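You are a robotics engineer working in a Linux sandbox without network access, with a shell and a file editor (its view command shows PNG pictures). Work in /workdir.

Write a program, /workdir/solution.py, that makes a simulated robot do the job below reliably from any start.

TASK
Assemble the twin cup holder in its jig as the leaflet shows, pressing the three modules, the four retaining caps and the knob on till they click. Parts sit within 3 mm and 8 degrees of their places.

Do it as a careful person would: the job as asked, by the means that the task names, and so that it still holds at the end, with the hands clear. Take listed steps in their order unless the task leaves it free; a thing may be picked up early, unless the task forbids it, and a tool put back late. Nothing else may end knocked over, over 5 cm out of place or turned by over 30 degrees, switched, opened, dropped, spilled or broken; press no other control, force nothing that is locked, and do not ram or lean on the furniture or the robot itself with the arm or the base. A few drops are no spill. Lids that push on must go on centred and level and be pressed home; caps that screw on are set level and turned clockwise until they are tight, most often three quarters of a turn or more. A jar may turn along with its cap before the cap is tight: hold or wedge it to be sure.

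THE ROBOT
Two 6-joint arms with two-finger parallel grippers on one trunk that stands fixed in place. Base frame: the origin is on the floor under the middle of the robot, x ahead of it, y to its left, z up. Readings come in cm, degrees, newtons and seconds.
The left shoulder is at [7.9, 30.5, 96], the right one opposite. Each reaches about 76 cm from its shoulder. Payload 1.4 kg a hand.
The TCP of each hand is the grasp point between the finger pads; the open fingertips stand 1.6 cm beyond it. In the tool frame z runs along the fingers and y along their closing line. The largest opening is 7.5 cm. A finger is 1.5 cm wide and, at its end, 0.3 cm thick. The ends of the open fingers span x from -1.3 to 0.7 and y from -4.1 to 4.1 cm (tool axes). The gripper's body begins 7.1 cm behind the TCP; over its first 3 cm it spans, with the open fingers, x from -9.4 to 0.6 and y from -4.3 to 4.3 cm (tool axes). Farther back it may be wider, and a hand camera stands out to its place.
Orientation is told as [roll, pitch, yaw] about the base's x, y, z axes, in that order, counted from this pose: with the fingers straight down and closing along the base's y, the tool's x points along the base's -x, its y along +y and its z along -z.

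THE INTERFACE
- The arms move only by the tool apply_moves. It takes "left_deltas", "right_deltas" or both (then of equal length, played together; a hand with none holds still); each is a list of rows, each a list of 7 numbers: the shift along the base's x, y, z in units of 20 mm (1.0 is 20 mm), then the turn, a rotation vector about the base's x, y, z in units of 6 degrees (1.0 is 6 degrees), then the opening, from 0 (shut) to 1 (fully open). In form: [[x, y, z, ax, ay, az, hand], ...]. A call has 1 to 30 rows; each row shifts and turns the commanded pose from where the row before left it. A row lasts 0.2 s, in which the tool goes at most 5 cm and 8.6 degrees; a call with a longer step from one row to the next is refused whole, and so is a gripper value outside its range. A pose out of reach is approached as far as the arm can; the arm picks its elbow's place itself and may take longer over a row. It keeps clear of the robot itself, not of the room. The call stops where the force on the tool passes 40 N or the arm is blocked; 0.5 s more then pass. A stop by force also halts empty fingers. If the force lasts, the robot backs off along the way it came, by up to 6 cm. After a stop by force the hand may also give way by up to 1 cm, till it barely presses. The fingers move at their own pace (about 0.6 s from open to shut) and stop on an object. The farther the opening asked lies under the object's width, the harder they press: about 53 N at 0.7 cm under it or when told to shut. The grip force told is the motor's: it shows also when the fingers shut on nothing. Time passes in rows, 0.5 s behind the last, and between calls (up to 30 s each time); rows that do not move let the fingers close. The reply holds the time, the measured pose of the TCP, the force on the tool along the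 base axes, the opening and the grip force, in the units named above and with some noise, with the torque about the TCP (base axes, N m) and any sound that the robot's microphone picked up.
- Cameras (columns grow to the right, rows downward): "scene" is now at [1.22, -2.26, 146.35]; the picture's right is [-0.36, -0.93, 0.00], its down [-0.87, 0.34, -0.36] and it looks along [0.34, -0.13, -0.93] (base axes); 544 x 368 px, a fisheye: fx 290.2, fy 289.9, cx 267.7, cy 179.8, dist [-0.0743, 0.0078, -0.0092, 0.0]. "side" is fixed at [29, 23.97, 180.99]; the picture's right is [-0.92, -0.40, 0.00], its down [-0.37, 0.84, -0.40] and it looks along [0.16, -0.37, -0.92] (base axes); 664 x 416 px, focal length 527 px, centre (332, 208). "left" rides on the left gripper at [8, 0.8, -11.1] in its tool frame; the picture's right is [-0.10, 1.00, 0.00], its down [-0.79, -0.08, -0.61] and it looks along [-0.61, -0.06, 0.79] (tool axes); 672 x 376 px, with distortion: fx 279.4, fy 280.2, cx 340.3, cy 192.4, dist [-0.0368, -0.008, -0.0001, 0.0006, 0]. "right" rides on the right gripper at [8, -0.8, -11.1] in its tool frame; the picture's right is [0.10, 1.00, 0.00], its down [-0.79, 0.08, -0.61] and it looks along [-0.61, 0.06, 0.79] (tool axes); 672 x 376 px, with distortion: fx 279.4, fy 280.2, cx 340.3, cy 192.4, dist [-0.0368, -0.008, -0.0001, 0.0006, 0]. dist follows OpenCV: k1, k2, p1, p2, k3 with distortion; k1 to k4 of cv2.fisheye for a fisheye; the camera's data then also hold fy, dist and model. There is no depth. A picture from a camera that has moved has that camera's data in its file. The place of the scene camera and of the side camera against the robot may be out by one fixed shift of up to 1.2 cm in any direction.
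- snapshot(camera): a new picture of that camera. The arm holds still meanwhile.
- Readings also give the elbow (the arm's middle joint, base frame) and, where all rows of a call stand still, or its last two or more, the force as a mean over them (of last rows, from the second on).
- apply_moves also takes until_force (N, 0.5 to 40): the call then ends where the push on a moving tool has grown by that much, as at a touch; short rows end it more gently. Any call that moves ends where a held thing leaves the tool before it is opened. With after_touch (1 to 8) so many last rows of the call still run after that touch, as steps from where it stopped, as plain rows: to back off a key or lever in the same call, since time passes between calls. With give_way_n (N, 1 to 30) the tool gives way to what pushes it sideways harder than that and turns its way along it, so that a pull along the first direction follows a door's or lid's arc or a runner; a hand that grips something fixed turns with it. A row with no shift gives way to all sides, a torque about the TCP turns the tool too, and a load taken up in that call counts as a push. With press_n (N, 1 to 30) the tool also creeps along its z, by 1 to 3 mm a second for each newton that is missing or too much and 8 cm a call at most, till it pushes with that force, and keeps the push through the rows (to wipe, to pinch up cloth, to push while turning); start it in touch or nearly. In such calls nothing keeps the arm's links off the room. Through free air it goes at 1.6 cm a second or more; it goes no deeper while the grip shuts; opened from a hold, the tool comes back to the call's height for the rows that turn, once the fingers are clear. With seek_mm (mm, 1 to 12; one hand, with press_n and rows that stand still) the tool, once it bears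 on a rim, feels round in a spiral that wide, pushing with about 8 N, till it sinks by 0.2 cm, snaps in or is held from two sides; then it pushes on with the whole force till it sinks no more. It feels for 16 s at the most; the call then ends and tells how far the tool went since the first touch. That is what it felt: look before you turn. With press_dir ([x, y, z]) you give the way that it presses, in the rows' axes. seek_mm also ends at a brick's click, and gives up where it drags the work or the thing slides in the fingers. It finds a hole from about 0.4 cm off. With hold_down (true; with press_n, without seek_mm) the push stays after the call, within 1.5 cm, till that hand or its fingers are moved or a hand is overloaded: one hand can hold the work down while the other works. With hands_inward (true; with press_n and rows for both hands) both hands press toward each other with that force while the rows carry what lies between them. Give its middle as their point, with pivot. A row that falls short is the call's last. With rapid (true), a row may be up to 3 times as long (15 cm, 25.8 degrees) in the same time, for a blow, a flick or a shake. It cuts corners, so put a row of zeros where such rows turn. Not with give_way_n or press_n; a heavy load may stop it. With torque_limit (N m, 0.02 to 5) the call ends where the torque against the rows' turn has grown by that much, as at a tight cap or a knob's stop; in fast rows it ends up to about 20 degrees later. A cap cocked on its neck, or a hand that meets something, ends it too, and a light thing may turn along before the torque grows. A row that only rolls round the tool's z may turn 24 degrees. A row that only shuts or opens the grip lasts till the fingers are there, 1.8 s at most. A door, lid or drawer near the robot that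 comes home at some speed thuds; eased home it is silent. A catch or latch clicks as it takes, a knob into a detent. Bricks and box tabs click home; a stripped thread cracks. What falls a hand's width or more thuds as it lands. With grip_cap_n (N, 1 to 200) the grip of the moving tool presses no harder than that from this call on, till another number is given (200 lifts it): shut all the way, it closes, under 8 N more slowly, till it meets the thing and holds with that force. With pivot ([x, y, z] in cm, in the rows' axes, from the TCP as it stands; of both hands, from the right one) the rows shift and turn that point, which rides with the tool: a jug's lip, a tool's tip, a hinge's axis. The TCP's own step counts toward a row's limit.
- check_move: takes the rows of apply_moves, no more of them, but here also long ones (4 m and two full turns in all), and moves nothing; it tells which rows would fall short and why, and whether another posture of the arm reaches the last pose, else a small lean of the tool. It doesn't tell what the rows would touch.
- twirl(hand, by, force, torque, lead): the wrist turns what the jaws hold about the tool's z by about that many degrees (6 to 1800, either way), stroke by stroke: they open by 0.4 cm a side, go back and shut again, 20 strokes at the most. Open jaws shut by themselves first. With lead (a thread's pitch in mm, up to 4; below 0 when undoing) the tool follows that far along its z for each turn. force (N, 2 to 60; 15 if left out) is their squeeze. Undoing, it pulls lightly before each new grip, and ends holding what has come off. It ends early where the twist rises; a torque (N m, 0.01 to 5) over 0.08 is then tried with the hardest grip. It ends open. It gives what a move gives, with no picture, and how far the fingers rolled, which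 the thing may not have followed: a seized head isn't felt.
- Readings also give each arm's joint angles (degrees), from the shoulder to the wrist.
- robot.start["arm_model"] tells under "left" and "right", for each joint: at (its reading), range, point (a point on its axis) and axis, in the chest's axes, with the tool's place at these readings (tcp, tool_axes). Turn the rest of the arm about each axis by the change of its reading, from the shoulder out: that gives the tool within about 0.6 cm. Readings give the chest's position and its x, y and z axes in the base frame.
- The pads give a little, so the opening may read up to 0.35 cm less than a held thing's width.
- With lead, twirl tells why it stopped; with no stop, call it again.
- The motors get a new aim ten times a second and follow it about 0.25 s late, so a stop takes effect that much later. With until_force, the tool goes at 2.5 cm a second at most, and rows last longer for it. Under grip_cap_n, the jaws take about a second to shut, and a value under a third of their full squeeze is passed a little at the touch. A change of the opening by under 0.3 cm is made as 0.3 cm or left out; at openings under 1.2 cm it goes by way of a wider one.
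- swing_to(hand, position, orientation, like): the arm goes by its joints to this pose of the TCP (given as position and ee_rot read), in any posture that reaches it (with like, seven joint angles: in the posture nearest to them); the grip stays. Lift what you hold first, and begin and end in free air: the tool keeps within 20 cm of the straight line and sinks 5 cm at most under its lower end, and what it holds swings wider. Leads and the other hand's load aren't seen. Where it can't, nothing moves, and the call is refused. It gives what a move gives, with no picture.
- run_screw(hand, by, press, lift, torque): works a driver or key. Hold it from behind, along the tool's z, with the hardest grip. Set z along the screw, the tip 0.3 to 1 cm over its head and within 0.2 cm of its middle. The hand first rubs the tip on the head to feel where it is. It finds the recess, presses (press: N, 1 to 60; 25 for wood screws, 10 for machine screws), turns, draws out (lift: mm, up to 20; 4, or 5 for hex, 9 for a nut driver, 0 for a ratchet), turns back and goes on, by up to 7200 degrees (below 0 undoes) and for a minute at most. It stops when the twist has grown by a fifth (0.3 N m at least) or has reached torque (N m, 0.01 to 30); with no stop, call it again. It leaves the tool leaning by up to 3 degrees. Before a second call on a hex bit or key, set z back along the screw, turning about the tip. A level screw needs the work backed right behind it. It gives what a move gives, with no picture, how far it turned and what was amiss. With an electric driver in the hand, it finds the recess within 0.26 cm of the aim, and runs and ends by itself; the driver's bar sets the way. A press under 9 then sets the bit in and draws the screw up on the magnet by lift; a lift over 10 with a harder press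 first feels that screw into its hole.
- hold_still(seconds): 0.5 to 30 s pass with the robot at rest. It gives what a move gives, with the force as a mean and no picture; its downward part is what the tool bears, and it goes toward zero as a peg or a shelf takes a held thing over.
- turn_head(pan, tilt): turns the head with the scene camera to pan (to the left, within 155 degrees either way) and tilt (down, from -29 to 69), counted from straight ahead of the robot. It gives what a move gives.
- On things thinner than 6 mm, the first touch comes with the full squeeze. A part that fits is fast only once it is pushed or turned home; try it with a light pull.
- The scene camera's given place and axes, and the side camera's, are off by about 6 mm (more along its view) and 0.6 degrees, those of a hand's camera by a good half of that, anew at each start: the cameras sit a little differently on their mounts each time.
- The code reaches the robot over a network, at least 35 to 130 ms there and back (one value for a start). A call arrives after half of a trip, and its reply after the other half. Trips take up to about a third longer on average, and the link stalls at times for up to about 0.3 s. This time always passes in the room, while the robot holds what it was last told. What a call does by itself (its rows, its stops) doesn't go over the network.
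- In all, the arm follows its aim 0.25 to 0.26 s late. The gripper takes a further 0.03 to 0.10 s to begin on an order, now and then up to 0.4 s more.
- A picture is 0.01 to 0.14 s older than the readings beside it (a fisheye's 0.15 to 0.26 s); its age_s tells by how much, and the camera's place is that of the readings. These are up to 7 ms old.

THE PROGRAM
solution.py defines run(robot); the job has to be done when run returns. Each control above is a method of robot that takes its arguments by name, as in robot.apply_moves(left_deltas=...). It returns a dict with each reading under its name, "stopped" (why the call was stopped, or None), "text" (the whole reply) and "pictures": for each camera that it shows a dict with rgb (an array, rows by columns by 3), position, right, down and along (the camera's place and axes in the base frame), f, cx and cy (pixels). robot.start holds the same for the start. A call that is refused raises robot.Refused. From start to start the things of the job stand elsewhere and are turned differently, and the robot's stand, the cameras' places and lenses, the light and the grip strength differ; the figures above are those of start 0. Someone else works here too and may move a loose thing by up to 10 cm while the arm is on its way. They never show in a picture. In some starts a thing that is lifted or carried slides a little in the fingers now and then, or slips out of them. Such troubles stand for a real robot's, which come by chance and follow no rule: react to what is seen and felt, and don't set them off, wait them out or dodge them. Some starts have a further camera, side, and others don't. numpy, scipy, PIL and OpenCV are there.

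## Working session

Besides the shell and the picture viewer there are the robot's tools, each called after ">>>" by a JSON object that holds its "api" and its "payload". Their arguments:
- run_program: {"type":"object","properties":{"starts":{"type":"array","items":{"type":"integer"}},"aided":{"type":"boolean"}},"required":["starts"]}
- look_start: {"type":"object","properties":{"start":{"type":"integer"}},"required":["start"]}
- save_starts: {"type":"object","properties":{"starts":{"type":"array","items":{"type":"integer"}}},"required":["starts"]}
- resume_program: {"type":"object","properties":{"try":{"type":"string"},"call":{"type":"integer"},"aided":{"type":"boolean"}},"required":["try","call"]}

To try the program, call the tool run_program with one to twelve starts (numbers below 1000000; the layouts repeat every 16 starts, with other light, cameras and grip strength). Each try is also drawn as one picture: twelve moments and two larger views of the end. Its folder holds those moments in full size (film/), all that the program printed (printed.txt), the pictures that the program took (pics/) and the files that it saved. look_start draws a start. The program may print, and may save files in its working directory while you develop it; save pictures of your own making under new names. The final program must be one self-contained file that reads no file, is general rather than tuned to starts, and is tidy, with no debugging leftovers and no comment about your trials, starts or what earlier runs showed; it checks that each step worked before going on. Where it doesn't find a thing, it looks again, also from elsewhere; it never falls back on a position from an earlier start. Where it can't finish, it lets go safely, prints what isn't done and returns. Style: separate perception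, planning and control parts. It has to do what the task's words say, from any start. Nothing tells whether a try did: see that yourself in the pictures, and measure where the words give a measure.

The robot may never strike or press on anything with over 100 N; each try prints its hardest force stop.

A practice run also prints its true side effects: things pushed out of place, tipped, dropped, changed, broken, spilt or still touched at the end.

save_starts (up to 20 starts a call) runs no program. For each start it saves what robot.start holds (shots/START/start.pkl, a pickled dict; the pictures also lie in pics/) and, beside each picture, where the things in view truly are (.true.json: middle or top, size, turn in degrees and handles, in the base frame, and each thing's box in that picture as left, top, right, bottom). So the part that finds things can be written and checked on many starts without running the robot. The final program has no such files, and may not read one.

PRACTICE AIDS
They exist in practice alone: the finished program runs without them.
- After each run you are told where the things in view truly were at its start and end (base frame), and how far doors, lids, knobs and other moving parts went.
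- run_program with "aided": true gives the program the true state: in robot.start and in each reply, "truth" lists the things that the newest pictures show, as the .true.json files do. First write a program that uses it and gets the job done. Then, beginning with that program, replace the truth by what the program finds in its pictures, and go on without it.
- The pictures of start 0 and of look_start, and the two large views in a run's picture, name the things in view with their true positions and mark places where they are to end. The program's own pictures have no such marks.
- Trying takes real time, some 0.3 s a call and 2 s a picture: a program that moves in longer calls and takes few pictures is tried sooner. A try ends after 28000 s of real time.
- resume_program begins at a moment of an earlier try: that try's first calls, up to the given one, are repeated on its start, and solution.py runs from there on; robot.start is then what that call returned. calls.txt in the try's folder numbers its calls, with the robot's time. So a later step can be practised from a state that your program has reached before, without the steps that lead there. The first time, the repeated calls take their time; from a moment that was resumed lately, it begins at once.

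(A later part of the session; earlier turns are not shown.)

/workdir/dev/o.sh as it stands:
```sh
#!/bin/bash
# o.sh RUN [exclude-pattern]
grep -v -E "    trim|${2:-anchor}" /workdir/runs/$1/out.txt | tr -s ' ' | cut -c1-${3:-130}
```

```bash
cd /workdir/dev; sed -i 's/    trim|/    trim|TEXT (chest|head)|/' o.sh; ./o.sh 015_start10; grep -a -E "^(59|6[0-9]) " ../runs/015_start0/out.txt; python vf.py 015_start0:4,5,6,7,8,9
```

```text
23 plan mat right lean 20 20 cost .96 place 0 1.00 pad [.00 .00 .63] cpu .04
27 locate mat #4 .16 1.00 [.13 .23 -.31 -.03 .07 2.13]
30 at [.21 .19 -.52 .20 -.06 -.17]
32 low [.25 .20 -.52 .26 -.13 -.27]
33 grip .87 1.04 [.25 .25 -.51 .37 -.17 -.23]
35 held #5 .15 .29 254 [.11 .03 .01 -.99 4.29 1.06]
40 held #7 .19 .37 250 [.07 .02 -.01 .05 3.79 .82]
49 hover [-.20 .20 .57]
53 touch [-.21 .28 .47]
57 stir [-.25 .24 .55]
61 stir [-.25 .25 .55]
61 ATTEMPT mat 0 False
62 held #9 .19 .37 255 [.02 .01 .00 -.38 .99 -.07]
62 seen [-.15 .24 .51]
64 held #11 .15 .28 256 [.01 .03 .01 -.61 -.05 -.45]
72 hover [-.27 -.08 .58]
75 touch [-.29 -.02 .38]
79 stir [-.22 -.04 .44]
83 stir [-.27 -.04 .44]
83 ATTEMPT mat 1 False
84 held #13 .19 .38 255 [-.00 .00 -.01 -.11 .46 .04]
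84 seen [-.13 -.07 .58]
85 held #15 .17 .34 256 [.00 .01 .00 -.49 .19 .32]
86 hover [-.04 -.14 .57]
90 touch [-.17 -.14 .40]
94 stir [-.14 -.17 .50]
98 stir [-.10 -.18 .48]
98 ATTEMPT mat 2 False
99 held #17 .18 .37 258 [-.00 .01 -.02 -.12 .87 -.29]
99 seen [-.04 -.19 .61]
100 held #19 .17 .36 258 [-.00 .00 -.01 .10 .23 -.65]
102 hover [-.02 -.23 .63]
105 touch [-.06 -.19 .49]
109 stir [-.10 -.24 .56]
113 stir [-.08 -.26 .54]
113 ATTEMPT mat 3 False
114 held #21 .18 .38 257 [-.00 .02 -.01 -.41 .31 -.45]
114 seen [.05 -.25 .66]
119 sunk [-.14 -.32 -.66]
123 placed #23 .22 .35 229 [-.05 .03 1.68 -1.58 1.56 -1.50]
123 plan mat right lean 30 30 cost 2.65 place 1 1.50 pad [.00 .00 .69] cpu .02
127 locate mat #24 .73 1.00 [-1.10 -.04 .12 .22 .21 2.21]
134 at [-.09 .06 -.15 -.04 -.09 .06]
135 low [-.06 .20 -.02 .07 -.26 .09]
136 grip .87 1.04 [-.10 .13 -.04 -.06 -.19 .08]
138 held #25 .64 .69 261 [-.00 .03 -.03 -.15 -.60 .35]
143 held #27 .44 .55 260 [.01 -.00 -.02 .01 .09 .43]
144 hover [-.08 .17 .33]
146 touch [-.04 -.25 -1.00]
146 ATTEMPT mat 0 True
148 sunk [.16 -.20 -4.08]
152 placed #29 .34 .93 86 [.02 -.09 -.21 .12 -.59 1.56]
152 plan grip finger right lean 10 10 cost .64 place 2 1.00 pad [.00 .00 1.75] cpu .05
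156 locate grip finger #30 .85 .43 [-.15 -.30 -.11 .58 .95 -177.48]
156 plan grip finger right lean 10 10 cost .64 place 1 1.00 pad [.00 .00 1.75] cpu .06
158 locate grip finger #31 .80 1.00 [.09 .03 -.14 .44 -.35 -.75]
162 at [.07 -.04 -.06 -.10 -.04 -.08]
163 grip 1.74 1.80 [.06 -.03 -.05 -.16 -.12 -.01]
164 held #32 .34 .91 75 [-.07 .03 .02 -.25 -2.40 -.06]
168 held #34 .36 .75 76 [.07 .01 .01 -.01 1.32 -.01]
176 hover [-.14 -.02 .60]
177 touch [-.26 -.25 -.23]
178 bias [.34 .33 -.40]
180 right [-.19 -.14 -1.34]
181 sunk [-.12 -.14 -1.37]
181 ATTEMPT grip finger 0 True
185 placed #36 .67 .63 90 [-.01 -.01 -.09 .04 .14 -.08]
185 plan grip finger right lean 10 10 cost .64 place 2 1.00 pad [.00 .00 1.75] cpu .06
188 locate grip finger #37 .88 .49 [-1.71 .21 -.15 -.88 .35 -177.77]
188 plan grip finger right lean 10 10 cost .64 place 3 1.00 pad [.00 .00 1.75] cpu .06
189 locate grip finger #38 .94 1.00 [.05 -.05 -.15 .58 .31 -.31]
193 at [-.09 .02 .02 .02 .18 .03]
194 grip 1.74 1.80 [-.03 .06 .07 .04 .09 .12]
196 held #39 .53 .82 73 [-.12 .05 -.03 -.03 -2.21 .03]
205 held #41 .92 .85 75 [.00 .00 .02 -.01 -1.19 .01]
208 hover [-.22 -.55 .36]
210 touch [-.26 -.38 -.25]
211 bias [.08 .05 -.37]
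213 right [-.24 .19 -1.22]
214 sunk [-.15 .04 -1.10]
214 ATTEMPT grip finger 0 True
218 placed #43 .79 .74 90 [-.02 -.03 .01 -.85 .16 .62]
218 plan lamp right lean 45 35 cost 10.49 place None .00 pad [.00 .00 2.25] cpu 1.03
225 locate lamp #44 .78 .09 [.70 -.12 .01 -.38 .45 2.28]
230 at [-.14 .02 -.29 .05 .03 -.01]
230 grip 1.89 2.00 [-.15 .02 -.25 .08 .05 -.04]
232 held #45 .56 .96 28 [-.04 .02 -.03 .02 -.10 -.01]
242 set [-.06 -.04 -.17 .19 .22 .01]
246 plan lamp right lean 10 10 cost .64 place 0 1.00 pad [.00 .00 1.75] cpu .04
250 locate lamp #46 .97 1.00 [.08 .02 -.32 -.08 -.18 -.05]
254 at [-.01 -.04 .01 -.04 -.12 -.10]
255 grip 1.32 1.40 [-.00 -.08 .00 -.18 -.14 -.12]
257 held #47 .41 .84 31 [.08 .03 -.02 -.02 3.01 .06]
260 held #49 .47 .90 31 [.03 -.00 .01 .00 .60 -.00]
264 hover [-.20 -.08 .32]
266 touch [-.25 -.24 -.25]
267 bias [-.05 -.17 -.31]
269 right [.08 -.18 -.09]
270 sunk [.09 -.21 -.25]
270 ATTEMPT lamp 0 False
271 held #51 .39 .84 31 [-.02 .00 -.00 -.00 -.34 -.00]
271 seen [.10 -.18 -.01]
273 held #53 .45 .87 31 [.02 -.00 .01 .01 .35 -.01]
276 hover [-.22 -.49 .48]
278 touch [-.33 -.28 -.17]
279 bias [.09 .20 -.41]
281 right [-.00 -.15 -1.28]
282 sunk [-.01 -.10 -1.26]
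282 ATTEMPT lamp 1 True
283 held #55 .12 .79 14 [.03 .00 -.00 -.00 .83 .00]
283 seen [-.02 -.05 -1.25]
286 regrip 1.26
288 press 10 [.04 -.08 -2.10] [-4.6, -.3, 10.0] 0
289 press 18 [.06 -.17 -2.07] [1.3, .3, 8.9] 0
291 press 26 [.07 -.23 -2.24] [-.8, 1.7, 16.8] 0
292 press 33 [.09 -.50 -2.49] [-.8, -.9, 23.6] 0
294 PRESS False
298 placed #57 .69 .74 42 [.01 .01 -.14 .01 -.05 -.41]
298 plan ring right lean 40 40 cost 4.12 place 0 .00 pad [-3.91 -1.05 .73] cpu .03
301 locate ring #58 .70 1.00 [.60 .13 .03 -.60 -.39 -.00]
309 at [.06 .22 -.01 .01 -.69 .26]
310 low [-.02 .26 .01 -.10 -.92 .34]
311 grip .51 .60 [-.06 .25 .01 -.04 -.90 .32]
313 held #59 .77 .77 399 [.05 .00 -.21 1.87 -.28 -1.52]
317 held #61 .79 .79 399 [-.04 -.01 -.10 1.23 .08 -.99]
323 hover [-.14 -.03 .27]
326 touch [-.13 -.03 -.17]
330 stir [-.16 .01 -.18]
334 stir [-.14 .04 -.22]
334 ATTEMPT ring 0 False
335 held #63 .39 .43 379 [-.16 -.00 -.07 2.10 .13 -1.68]
335 seen [.02 .33 -.16]
337 held #65 .81 .81 391 [-.01 .00 -.11 .53 -1.14 -.60]
341 hover [-.11 -.00 .24]
342 touch [.04 -.15 -.35]
342 ATTEMPT ring 1 True
347 placed #67 .84 .86 425 [-.07 -.05 -.00 -.20 -.25 .00]
347 plan cap right lean 40 40 cost 5.63 place 0 .00 pad [.00 .00 .75] cpu .09
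352 locate cap #68 .85 1.00 [.77 -.32 .29 -.52 -.32 .00]
364 at [-.52 -.50 -.62 .18 .74 -.37]
365 grip 1.44 1.60 [-.50 -.23 -.60 .07 1.00 -.15]
367 held #69 .43 .43 51 [.05 .01 -.31 -.87 13.03 .75]
371 held #71 .29 .29 52 [.04 -.00 .00 .07 .98 -.13]
378 hover [.00 -.12 .36]
381 touch [.08 -.07 .01]
385 stir [.09 -.15 .03]
389 stir [.14 -.22 .02]
389 ATTEMPT cap 0 False
390 held #73 .33 .33 51 [.02 -.01 -.01 .10 1.06 -.17]
390 seen [.04 -.19 -.10]
391 held #75 .48 .48 50 [.03 -.01 -.02 .18 1.56 -.29]
400 hover [.01 -.23 .33]
402 touch [.05 -.15 -.20]
406 stir [.05 -.26 -.25]
410 stir [.06 -.34 -.25]
410 ATTEMPT cap 1 False
410 held #77 .44 .44 50 [.02 -.01 -.00 .07 .65 -.11]
410 seen [.01 -.35 -.14]
412 held #79 .35 .41 41 [-.04 -.01 -.00 .05 -.94 -.05]
418 hover [-.05 -.13 .23]
420 touch [-.03 -.04 -.16]
424 stir [-.03 -.07 -.21]
428 stir [-.01 -.10 -.24]
428 ATTEMPT cap 2 False
428 held #81 .40 .40 50 [.04 -.01 .01 .13 .82 -.20]
428 seen [-.05 -.11 -.16]
430 held #83 .37 .44 41 [-.04 -.00 -.00 .01 -.97 -.00]
434 hover [-.07 -.08 .26]
437 touch [-.05 .02 -.20]
441 stir [-.03 -.12 -.19]
445 stir [-.08 -.19 -.18]
445 ATTEMPT cap 3 False
446 held #85 .44 .44 52 [.05 .01 .01 -.19 1.02 .25]
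446 seen [-.10 -.24 -.14]
449 sunk [-.04 .22 -.31]
453 placed #87 .46 .46 74 [-.04 -.04 .78 .32 .13 -.00]
63   anchor #8 .98 462 [.07 .06 -.05 -.03 -.07 .06]
63   held #9 .06 .75 60 [.02 .01 .00 .01 .59 .01]
```

View /tmp/a.png

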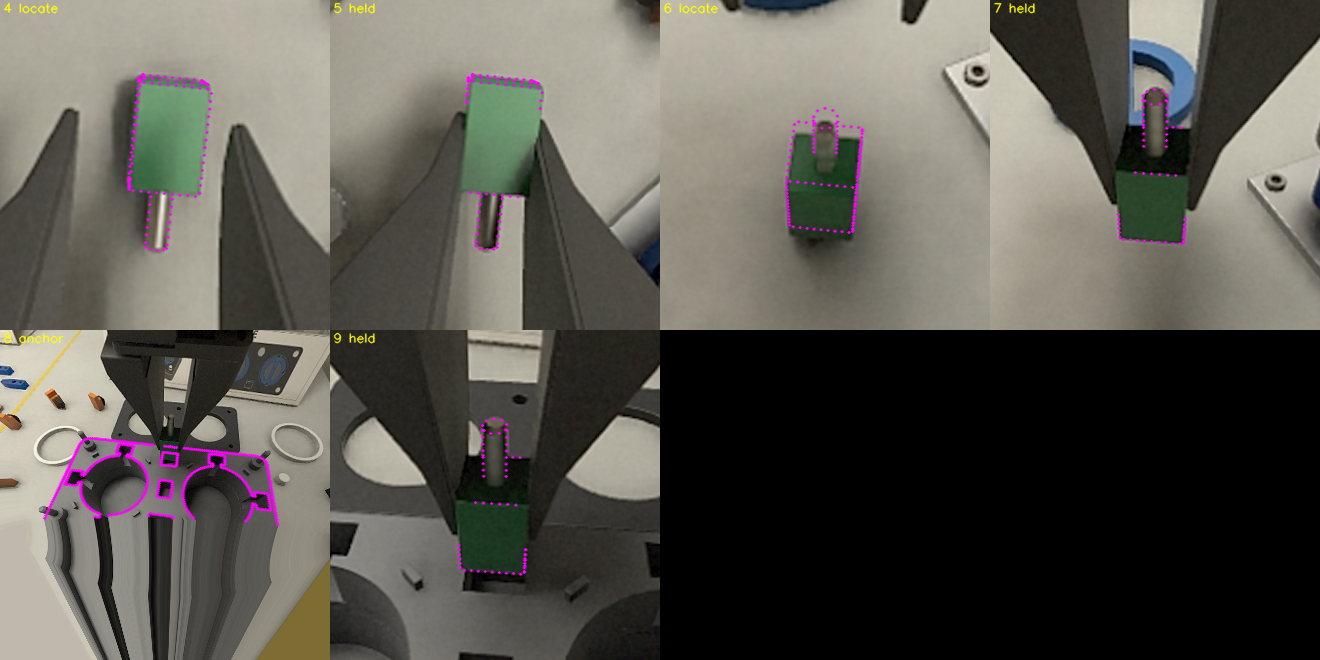

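```bash
cd /workdir; wc -l dev/src/*.py dev/*.py; ls runs
```

```text
   100 dev/src/10_geometry.py
   172 dev/src/20_shapes.py
   141 dev/src/25_robot.py
   181 dev/src/30_parts.py
   176 dev/src/40_edges.py
   100 dev/src/45_search.py
   172 dev/src/47_finding.py
    79 dev/src/50_calibration.py
    40 dev/src/55_world.py
   101 dev/src/57_watch.py
    97 dev/src/60_clearance.py
   164 dev/src/62_grasps.py
    45 dev/src/64_paths.py
   187 dev/src/70_arm.py
   104 dev/src/80_fit.py
     9 dev/build.py
    12 dev/bz.py
    32 dev/ctl0.py
    15 dev/dbg.py
    41 dev/dims.py
    91 dev/dv.py
    37 dev/em.py
    63 dev/exp_data.py
    15 dev/exp_fric.py
     3 dev/exp_pick.py
    54 dev/fing.py
    77 dev/hb.py
    44 dev/kin0.py
  1860 dev/lib.py
    17 dev/mosaic.py
    38 dev/mv.py
    31 dev/plan_test.py
    24 dev/rec.py
     9 dev/shots.py
    13 dev/t.py
    20 dev/vf.py
    19 dev/vis0.py
    95 dev/xh.py
  4478 total
002_start0
003_start0
004_start0
005_start0
006_start0
007_start0
008_start1
008_start2
008_start6
009_start1
009_start2
010_start2
011_start2
012_start0
012_start10
013_start0
013_start10
014_start0
014_start10
015_start0
015_start10
```

```bash
cd /workdir/dev; cat src/10_geometry.py src/20_shapes.py src/25_robot.py
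```

```text
"""Assembles the twin cup holder in its jig, in the order of the leaflet.

The file has five parts: geometry and models, perception, planning, control, and the job itself.
Lengths are in cm and angles in degrees unless a name says otherwise; poses are 4 x 4 matrices.
"""
import itertools
from dataclasses import dataclass, field

import cv2
import numpy as np
from scipy.spatial.transform import Rotation

# ======================================================================================
# Geometry
# ======================================================================================

DEG = np.pi / 180
X_AXIS, Y_AXIS, Z_AXIS = np.eye(3)
TABLE_Z = 74.0
norm = np.linalg.norm


def pose(rotation=None, position=(0, 0, 0)):
    """Pose (or stack of poses) from rotation and position."""
    rotation = np.eye(3) if rotation is None else np.asarray(rotation)
    position = np.asarray(position, float)
    out = np.zeros(np.broadcast_shapes(rotation.shape[:-2], position.shape[:-1]) + (4, 4))
    out[..., :3, :3], out[..., :3, 3], out[..., 3, 3] = rotation, position, 1
    return out


def shift(x=0.0, y=0.0, z=0.0):
    return pose(None, (x, y, z))


def inverse(m):
    back = np.swapaxes(m[..., :3, :3], -1, -2)
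    return pose(back, -(back @ m[..., :3, 3:])[..., 0])


def carry(m, points):
    """Points moved by a pose, or by each pose of a stack."""
    points = np.asarray(points, float)
    if points.ndim == 1:
        return m[..., :3, :3] @ points + m[..., :3, 3]
    offset = m[:3, 3] if m.ndim == 2 else m[..., None, :3, 3]
    return points @ np.swapaxes(m[..., :3, :3], -1, -2) + offset


def rot(axis, angle):
    """Rotation (or stack of rotations) about the coordinate axis with that index."""
    angle = np.asarray(angle, float) * DEG
    i, j = (axis + 1) % 3, (axis + 2) % 3
    out = np.zeros(angle.shape + (3, 3))
    out[..., axis, axis] = 1
    out[..., i, i] = out[..., j, j] = np.cos(angle)
    out[..., j, i] = np.sin(angle)
    out[..., i, j] = -out[..., j, i]
    return out


def turn(vector):
    return Rotation.from_rotvec(np.asarray(vector, float) * DEG).as_matrix()


def turn_of(rotation):
    return Rotation.from_matrix(rotation).as_rotvec() / DEG


def nudge(m, step):
    """Pose shifted by step[:3] and turned about its origin by step[3:], in the outer axes."""
    return pose(turn(step[3:]) @ m[:3, :3], m[:3, 3] + step[:3])


def gap(a, b):
    """The step that nudges pose b onto pose a."""
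    turned = turn_of(a[..., :3, :3] @ np.swapaxes(b[..., :3, :3], -1, -2))
    return np.concatenate([a[..., :3, 3] - b[..., :3, 3], turned], -1)


def lever(arm):
    """Matrix that gives a body's step at a point from its step at another point, arm before it."""
    out = np.eye(6)
    out[:3, 3:] = np.cross(np.eye(3), arm).T * DEG
    return out


def lifted(m, height):
    return shift(z=height) @ m


def unit(v):
    v = np.asarray(v, float)
    return v / np.maximum(norm(v, axis=-1, keepdims=True), 1e-12)


def heading(m):
    return np.arctan2(m[1, 0], m[0, 0]) / DEG


# ======================================================================================
# Models: shapes
# ======================================================================================

def rectangle(x0, x1, y0, y1):
    return np.array([(x0, y0), (x1, y0), (x1, y1), (x0, y1)], float)


def arc(radius, start, end, centre=(0, 0), step=7.5):
    angles = np.linspace(start, end, int(np.ceil(abs(end - start) / step)) + 1) * DEG
    return np.c_[np.cos(angles), np.sin(angles)] * radius + centre


def circle(radius, centre=(0, 0), step=7.5):
    return arc(radius, 0, 360, centre, step)[:-1]


def rounded(half_x, half_y, radius):
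    corners = [(1, 1), (-1, 1), (-1, -1), (1, -1)]
    return np.vstack([arc(radius, 90 * k, 90 * k + 90, (u * (half_x - radius), v * (half_y - radius)), 15)
                      for k, (u, v) in enumerate(corners)])


class Prism:
    """An outline with holes (all counter-clockwise), drawn out along z from low to high.

    Its lower rim may be bevelled. The frame places it in the shape that it belongs to.
    """

    def __init__(self, outline, low, high, colour, holes=(), frame=None, bevel=0.0, spacing=0.2):
        self.loops = [np.asarray(outline, float)] + [np.asarray(h, float)[::-1] for h in holes]
        self.low, self.high, self.colour, self.bevel, self.spacing = low, high, colour, bevel, spacing
        self.frame = np.eye(4) if frame is None else frame
        self.corner = self.loops[0].min(0) - 1.0
        size = self.loops[0].max(0) + 1.0 - self.corner
        self.cell = max(size.max() / 900, 0.015)
        solid = np.zeros((size[::-1] / self.cell).astype(int) + 1, np.uint8)
        cv2.fillPoly(solid, [np.int32((loop - self.corner) / self.cell * 16) for loop in self.loops], 1, shift=4)
        outside, inside = (cv2.distanceTransform(m, cv2.DIST_L2, 5) for m in (1 - solid, solid))
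        self.field = (outside - inside + solid) * self.cell

    def _flat_distance(self, places):
        cells = (places - self.corner) / self.cell
        inner = np.clip(cells, 0, np.array(self.field.shape[::-1]) - 1)
        index = (inner + 0.5).astype(int)
        return self.field[index[..., 1], index[..., 0]] + norm(cells - inner, axis=-1) * self.cell

    def distance(self, points):
        """Signed distance of points (in the shape's frame) from the prism."""
        local = (points - self.frame[:3, 3]) @ self.frame[:3, :3]
        flat, below = self._flat_distance(local[..., :2]), self.low - local[..., 2]
        found = np.maximum(flat, np.maximum(below, local[..., 2] - self.high))
        return np.maximum(found, (flat + below + self.bevel) * 0.707) if self.bevel else found

    def _rim(self):
        """Points along the outline and the holes, with the direction and the outward normal there."""
        for loop in self.loops:
            sides = np.roll(loop, -1, 0) - loop
            ends = np.cumsum(norm(sides, axis=1))
            places = np.arange(self.spacing / 2, ends[-1], self.spacing)
            for place, k in zip(places, np.searchsorted(ends, places)):
                along = unit(np.r_[sides[k], 0])
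                yield np.r_[loop[k] + sides[k], 0] - along * (ends[k] - place), along, np.cross(along, Z_AXIS)

    def _heights(self):
        low = self.low + self.bevel
        count = max(1, round((self.high - low) / self.spacing))
        return low + (np.arange(count) + 0.5) / count * (self.high - low)

    def _placed(self, rows, vectors):
        rows = np.array(rows, float)
        rows[:, :3 * vectors] = (rows[:, :3 * vectors].reshape(-1, 3) @ self.frame[:3, :3].T).reshape(len(rows), -1)
        rows[:, :3] += self.frame[:3, 3]
        return rows

    def edges(self):
        """Rows of point, tangent, the normals of the two faces that meet there, and 1 if the edge is round."""
        rows = []
        for point, along, out in self._rim():
            under = unit(out - Z_AXIS) if self.bevel else -Z_AXIS
            rows.append(np.r_[point + self.high * Z_AXIS, along, out, Z_AXIS, 0])
            rows.append(np.r_[point + (self.low + self.bevel) * Z_AXIS, along, out, under, 0])
            if self.bevel:
                rows.append(np.r_[point + self.low * Z_AXIS - self.bevel * out, along, under, -Z_AXIS, 0])
        for loop in self.loops:
            outs = np.cross(unit(np.c_[np.roll(loop, -1, 0) - loop, np.zeros(len(loop))]), Z_AXIS)
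            for k, point in enumerate(loop):
                smooth = outs[k] @ outs[k - 1] > 0.8
                rows += [np.r_[point, z, Z_AXIS, outs[k], outs[k - 1], smooth] for z in self._heights()]
        return self._placed(rows, 4)

    def skin(self):
        """Rows of point and normal, spread over the faces."""
        rows = [np.r_[point + z * Z_AXIS, out] for point, _, out in self._rim() for z in self._heights()]
        low, high = self.loops[0].min(0), self.loops[0].max(0)
        lines = [np.linspace(a, b, 2 * max(1, round((b - a) / self.spacing)) + 1)[1::2] for a, b in zip(low, high)]
        grid = np.stack(np.meshgrid(*lines), -1).reshape(-1, 2)
        rows += [[*place, z, 0, 0, up] for place in grid[self._flat_distance(grid) < -0.05]
                 for z, up in ((self.high, 1), (self.low, -1))]
        return self._placed(rows, 2)

    def vertices(self):
        return carry(self.frame, np.vstack([np.c_[self.loops[0], np.full(len(self.loops[0]), z)]
                                            for z in (self.low, self.high)]))


class Shape:
    """A rigid body made of prisms, with the edges and the coloured skin that a camera can see of it."""

    def __init__(self, *prisms):
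        self.prisms = prisms
        self.vertices = np.vstack([p.vertices() for p in prisms])
        self.centre = (self.vertices.min(0) + self.vertices.max(0)) / 2
        self.radius = norm(self.vertices - self.centre, axis=1).max()
        skins = [p.skin() for p in prisms]
        rows, colours = np.vstack(skins), np.repeat([p.colour for p in prisms], [len(s) for s in skins])
        outer = self.distance(rows[:, :3] + 0.04 * rows[:, 3:]) > 0.02
        self.skin, self.skin_normals, self.colours = rows[outer, :3], rows[outer, 3:], colours[outer]
        self._sample()

    def _sample(self):
        rows = np.vstack([p.edges() for p in self.prisms])
        # Edges that lie within the body or in a flat part of its skin don't show.
        first, second = rows[:, 6:9], rows[:, 9:12]
        probes = [rows[:, :3] + 0.06 * unit(v) for v in (first + second, first - second, second - first)]
        buried = np.array([self.distance(p) < 0 for p in probes])
        sharp = (first * second).sum(1) < 0.5
        rows = rows[~buried[0] & ((buried[1] == buried[2]) | ~sharp)]
        self.points, self.tangents = rows[:, :3], rows[:, 3:6]
        self.normals, self.round = rows[:, 6:12].reshape(-1, 2, 3), rows[:, 12] > 0

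    def distance(self, points):
        return np.min([p.distance(points) for p in self.prisms], axis=0)

    def hides(self, points, eye):
        """Which of the points the body hides from the eye (all in the shape's frame)."""
        rays = unit(eye - points)
        middle = ((self.centre - points) * rays).sum(1)
        chord = self.radius ** 2 - (norm(self.centre - points, axis=1) ** 2 - middle ** 2)
        near = np.flatnonzero((chord > 0) & (middle > -self.radius))
        hidden = np.zeros(len(points), bool)
        travelled = np.maximum(middle[near] - np.sqrt(chord[near]), 0.08)
        end = middle[near] + np.sqrt(chord[near])
        for _ in range(40):
            if not len(near):
                break
            free = self.distance(points[near] + rays[near] * travelled[:, None])
            hidden[near] = free < -0.02
            travelled = travelled + np.maximum(free, 0.06)
            going = ~hidden[near] & (travelled < end)
            near, travelled, end = near[going], travelled[going], end[going]
        return hidden

    def seen_edges(self, eye):
        """Indices of the edge points that show from the eye."""
        facing = (self.normals * unit(eye - self.points)[:, None]).sum(2) > 0
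        index = np.flatnonzero(np.where(self.round, facing[:, 0] != facing[:, 1], facing.any(1)))
        return index[~self.hides(self.points[index], eye)]


class Stencil(Shape):
    """A body that is matched in pictures by the upper rims of its first prism alone."""

    def _sample(self):
        rows = self.prisms[0].edges()
        rows = rows[rows[:, 11] > 0.9]
        self.points, self.tangents = rows[:, :3], rows[:, 3:6]

    def seen_edges(self, eye):
        return np.arange(len(self.points))


# ======================================================================================
# Models: the robot
# ======================================================================================
# Joints are counted alike for both arms: azimuth, shoulder, elbow, wrist pitch, wrist side, roll.

HANDS = ("left", "right")
SIDE = {"left": 1, "right": -1}
BASE = {hand: np.array([6.0, 30.0 * side, 96.0]) for hand, side in SIDE.items()}
SHOULDER_OUT, UPPER_ARM, FOREARM, WRIST, HAND, TCP_OUT = 2.0, 26.4, 25.22, 7.4, 16.64, 4.39
ELBOW_STRAIGHT = 13.79
JOINT_LOW = np.array([-148, -88, ELBOW_STRAIGHT, -88, -88, -118.0])
JOINT_HIGH = np.array([148, 118, 175, 88, 88, 118.0])
STIFFNESS = np.array([80, 80, 80, 10, 10, 10.0]) * DEG      # N m per degree
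FINGERS_DOWN = np.diag([-1.0, 1.0, -1.0])
MAX_OPENING = 7.5
TIP = np.array([0.05, 0.0, 1.6])                            # middle of the fingertips, in the tool frame
PAD = np.array([0.05, 0.0, 1.2])                            # where the fingertips pinch a part


def links(hand, q):
    """Shoulder, elbow, pitch joint and wrist centre, the frame of the wrist link, and the tool's pose."""
    azimuth, shoulder, elbow, pitch, side, roll = np.moveaxis(np.asarray(q, float), -1, 0)
    plane = rot(2, azimuth)
    p1 = BASE[hand] + plane[..., 0] * SHOULDER_OUT
    p2 = p1 + (plane @ rot(1, shoulder))[..., 2] * UPPER_ARM
    p3 = p2 + (plane @ rot(1, shoulder + elbow - ELBOW_STRAIGHT))[..., 2] * FOREARM
    wrist = plane @ rot(1, shoulder + elbow + pitch - 180)
    p4 = p3 - wrist[..., 2] * WRIST
    palm = wrist @ rot(0, side) @ rot(2, roll)
    return (p1, p2, p3, p4), wrist, pose(palm @ FINGERS_DOWN, p4 + palm @ np.array([-TCP_OUT, 0, -HAND]))


def forward(hand, q):
    return links(hand, q)[2]


def backward(hand, tool, least_bend=None):
    """Joint angles for a tool pose or a stack of them.

    Out of reach they are NaN or, if the elbow's least bend is given, those that come nearest.
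    """
    palm = tool[..., :3, :3] @ FINGERS_DOWN
    centre = tool[..., :3, 3] - palm @ np.array([-TCP_OUT, 0, -HAND]) - BASE[hand]
    azimuth = np.arctan2(centre[..., 1], centre[..., 0]) / DEG
    rest = rot(2, -azimuth) @ palm
    side = np.arcsin(np.clip(-rest[..., 1, 2], -1, 1))
    lean = np.arctan2(rest[..., 0, 2], rest[..., 2, 2])
    roll = np.arctan2(rest[..., 1, 0], rest[..., 1, 1])
    out = np.hypot(centre[..., 0], centre[..., 1]) - SHOULDER_OUT + WRIST * np.sin(lean)
    up = centre[..., 2] + WRIST * np.cos(lean)
    with np.errstate(invalid="ignore"):
        bend = np.arccos((out ** 2 + up ** 2 - UPPER_ARM ** 2 - FOREARM ** 2) / (2 * UPPER_ARM * FOREARM))
    if least_bend is not None:
        bend = np.fmax(bend, least_bend * DEG)
    shoulder = np.arctan2(out, up) - np.arctan2(FOREARM * np.sin(bend), UPPER_ARM + FOREARM * np.cos(bend))
    elbow = bend + ELBOW_STRAIGHT * DEG
    return np.stack([azimuth * DEG, shoulder, elbow, lean + np.pi - shoulder - elbow, side, roll], -1) / DEG


def joint_axes(hand, q):
    """A point on each joint's axis and its direction, the wrist link's frame, and the tool's pose."""
    (p1, p2, p3, p4), wrist, tool = links(hand, q)
    across = wrist[..., 1]
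    axes = np.stack([Z_AXIS + 0 * across, across, across, across, wrist[..., 0], -tool[..., :3, 2]], -2)
    return np.stack([BASE[hand] + 0 * p1, p1, p2, p3, p4, p4], -2), axes, wrist, tool


def torques_for(hand, q, force, point):
    """Joint torques (N m) with which the arm puts that force on a point."""
    points, axes, _, _ = joint_axes(hand, q)
    return (np.cross(point - points, force) * axes).sum(-1) / 100


def weight_torques(hand, q):
    """Rough torques (N m) of the arm's own weight about its joints."""
    points, axes, wrist, tool = joint_axes(hand, q)
    p1, p2, p3, p4 = (points[..., k, :] for k in range(1, 5))
    masses = ((1.47, (p1 + p2) / 2), (0.98, (p2 + p3) / 2), (0.47, p3 - 5.5 * wrist[..., 2]), (0.4, p4),
              (0.6, carry(tool, [-3.4, 0, -8.6])))
    total = np.zeros(np.shape(q))
    for last, (mass, centre) in enumerate(masses, 2):
        moment = np.cross(centre[..., None, :] - points, -9.81 * mass * Z_AXIS)
        total[..., :last] += (moment * axes).sum(-1)[..., :last] / 100
    return total


def camera_mount(hand):
    """Nominal pose of the hand's camera in the tool frame."""
    angles = [90 + 7.08 * SIDE[hand], -37.56, 4.32 * SIDE[hand]]
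    return pose(Rotation.from_euler("zyx", angles, degrees=True).as_matrix(), (8.0, 0.8 * SIDE[hand], -11.1))


def attitude(yaw, lean=0.0, sideways=0.0):
    """Tool axes with the fingers down, turned by yaw and leaning away from the hand's camera."""
    return rot(2, yaw) @ rot(1, -np.asarray(lean, float)) @ rot(0, sideways) @ FINGERS_DOWN


# Outlines of one finger in the tool frame, with the jaws shut: the outer edge of the face toward
# the camera, and the far edge of the gripping face.
FINGER_FRONT = np.array([(0.62, y, z) for y, z in ((0.31, 1.2), (0.49, 0.2), (0.65, -0.8), (0.96, -1.8),
                                                   (1.4, -2.8), (1.81, -3.8), (2.23, -4.8), (2.54, -5.8))])
FINGER_BACK = np.array([(-0.71, 0, 1.19), (-1.24, 0, 0.59), (-1.75, 0, 0.01), (-2.65, 0.07, -0.93),
                        (-3.41, 0.12, -1.78), (-4.05, 0.16, -2.49)])
FINGER_POINT = np.vstack([FINGER_FRONT[:3], FINGER_BACK[:4], [(x, y, 1.6) for x in (0.6, -0.5) for y in (0, 0.27)],
                          [(0.6, 0, -0.7)]])
FINGER_ROOT = np.vstack([FINGER_FRONT[2:], FINGER_BACK[3:],
                         [(0.6, 0, -0.7), (-5.6, 0.2, -3.0), (-5.6, 1.5, -7.0), (0.6, 0.2, -7.0), (0.6, 2.6, -6.7)]])


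def finger_cloud():
    """Points on one shut finger, from its tip to the gripper's body."""
    sections = [(1.6, -0.5, 0.3), (1.2, -0.75, 0.32), (0.7, -1.2, 0.4), (0.1, -1.75, 0.5), (-0.7, -2.6, 0.65),
                (-1.6, -3.8, 0.9), (-2.5, -5.2, 1.3), (-3.4, -7.7, 1.65)]
    points = []
    for z, back, thick in sections:
        points += [(0.62, 0, z), (back, 0, z)]
        points += [(x, thick, z) for x in np.linspace(0.62, back, 3 if z > -1 else 4)]
    return np.array(points)


FINGER_CLOUD = finger_cloud()
BODY_CLOUD = np.array([*itertools.product((-9.4, -6.0, -2.7, 0.6), (-4.3, -1.5, 1.5, 4.3), (-7.1,)),
                       *itertools.product((-9.4, 0.6), (-4.3, 4.3), (-10.0,)),
                       *itertools.product((-9.4,), (-2.0, 0.0, 2.0), (-3.6,)),
                       *((x, y, z) for x, z in ((7.2, -11.5), (8.8, -10.5), (10.0, -12.1)) for y in (-1.9, 0, 1.9)),
                       (4.0, 0.0, -11.0)])
WRIST_CLOUD = np.array([*itertools.product((-4.0, 10.0), (-3.0, 3.0), (-3.5, 3.5)), (0, -5, 7.4), (0, 5, 7.4)])


def on_both_fingers(points, opening):
    """The points of one shut finger, on either finger at that opening."""
    opened = points + np.multiply.outer(opening, Y_AXIS)[..., None, :] / 2
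    return np.stack([opened, opened * (1, -1, 1)], -3)


def finger_points(tools, openings):
    """Points on both fingers, for a tool pose and its opening or for stacks of them."""
    points = on_both_fingers(FINGER_CLOUD, openings)
    return carry(tools, points.reshape(*points.shape[:-3], 2 * len(FINGER_CLOUD), 3))
```

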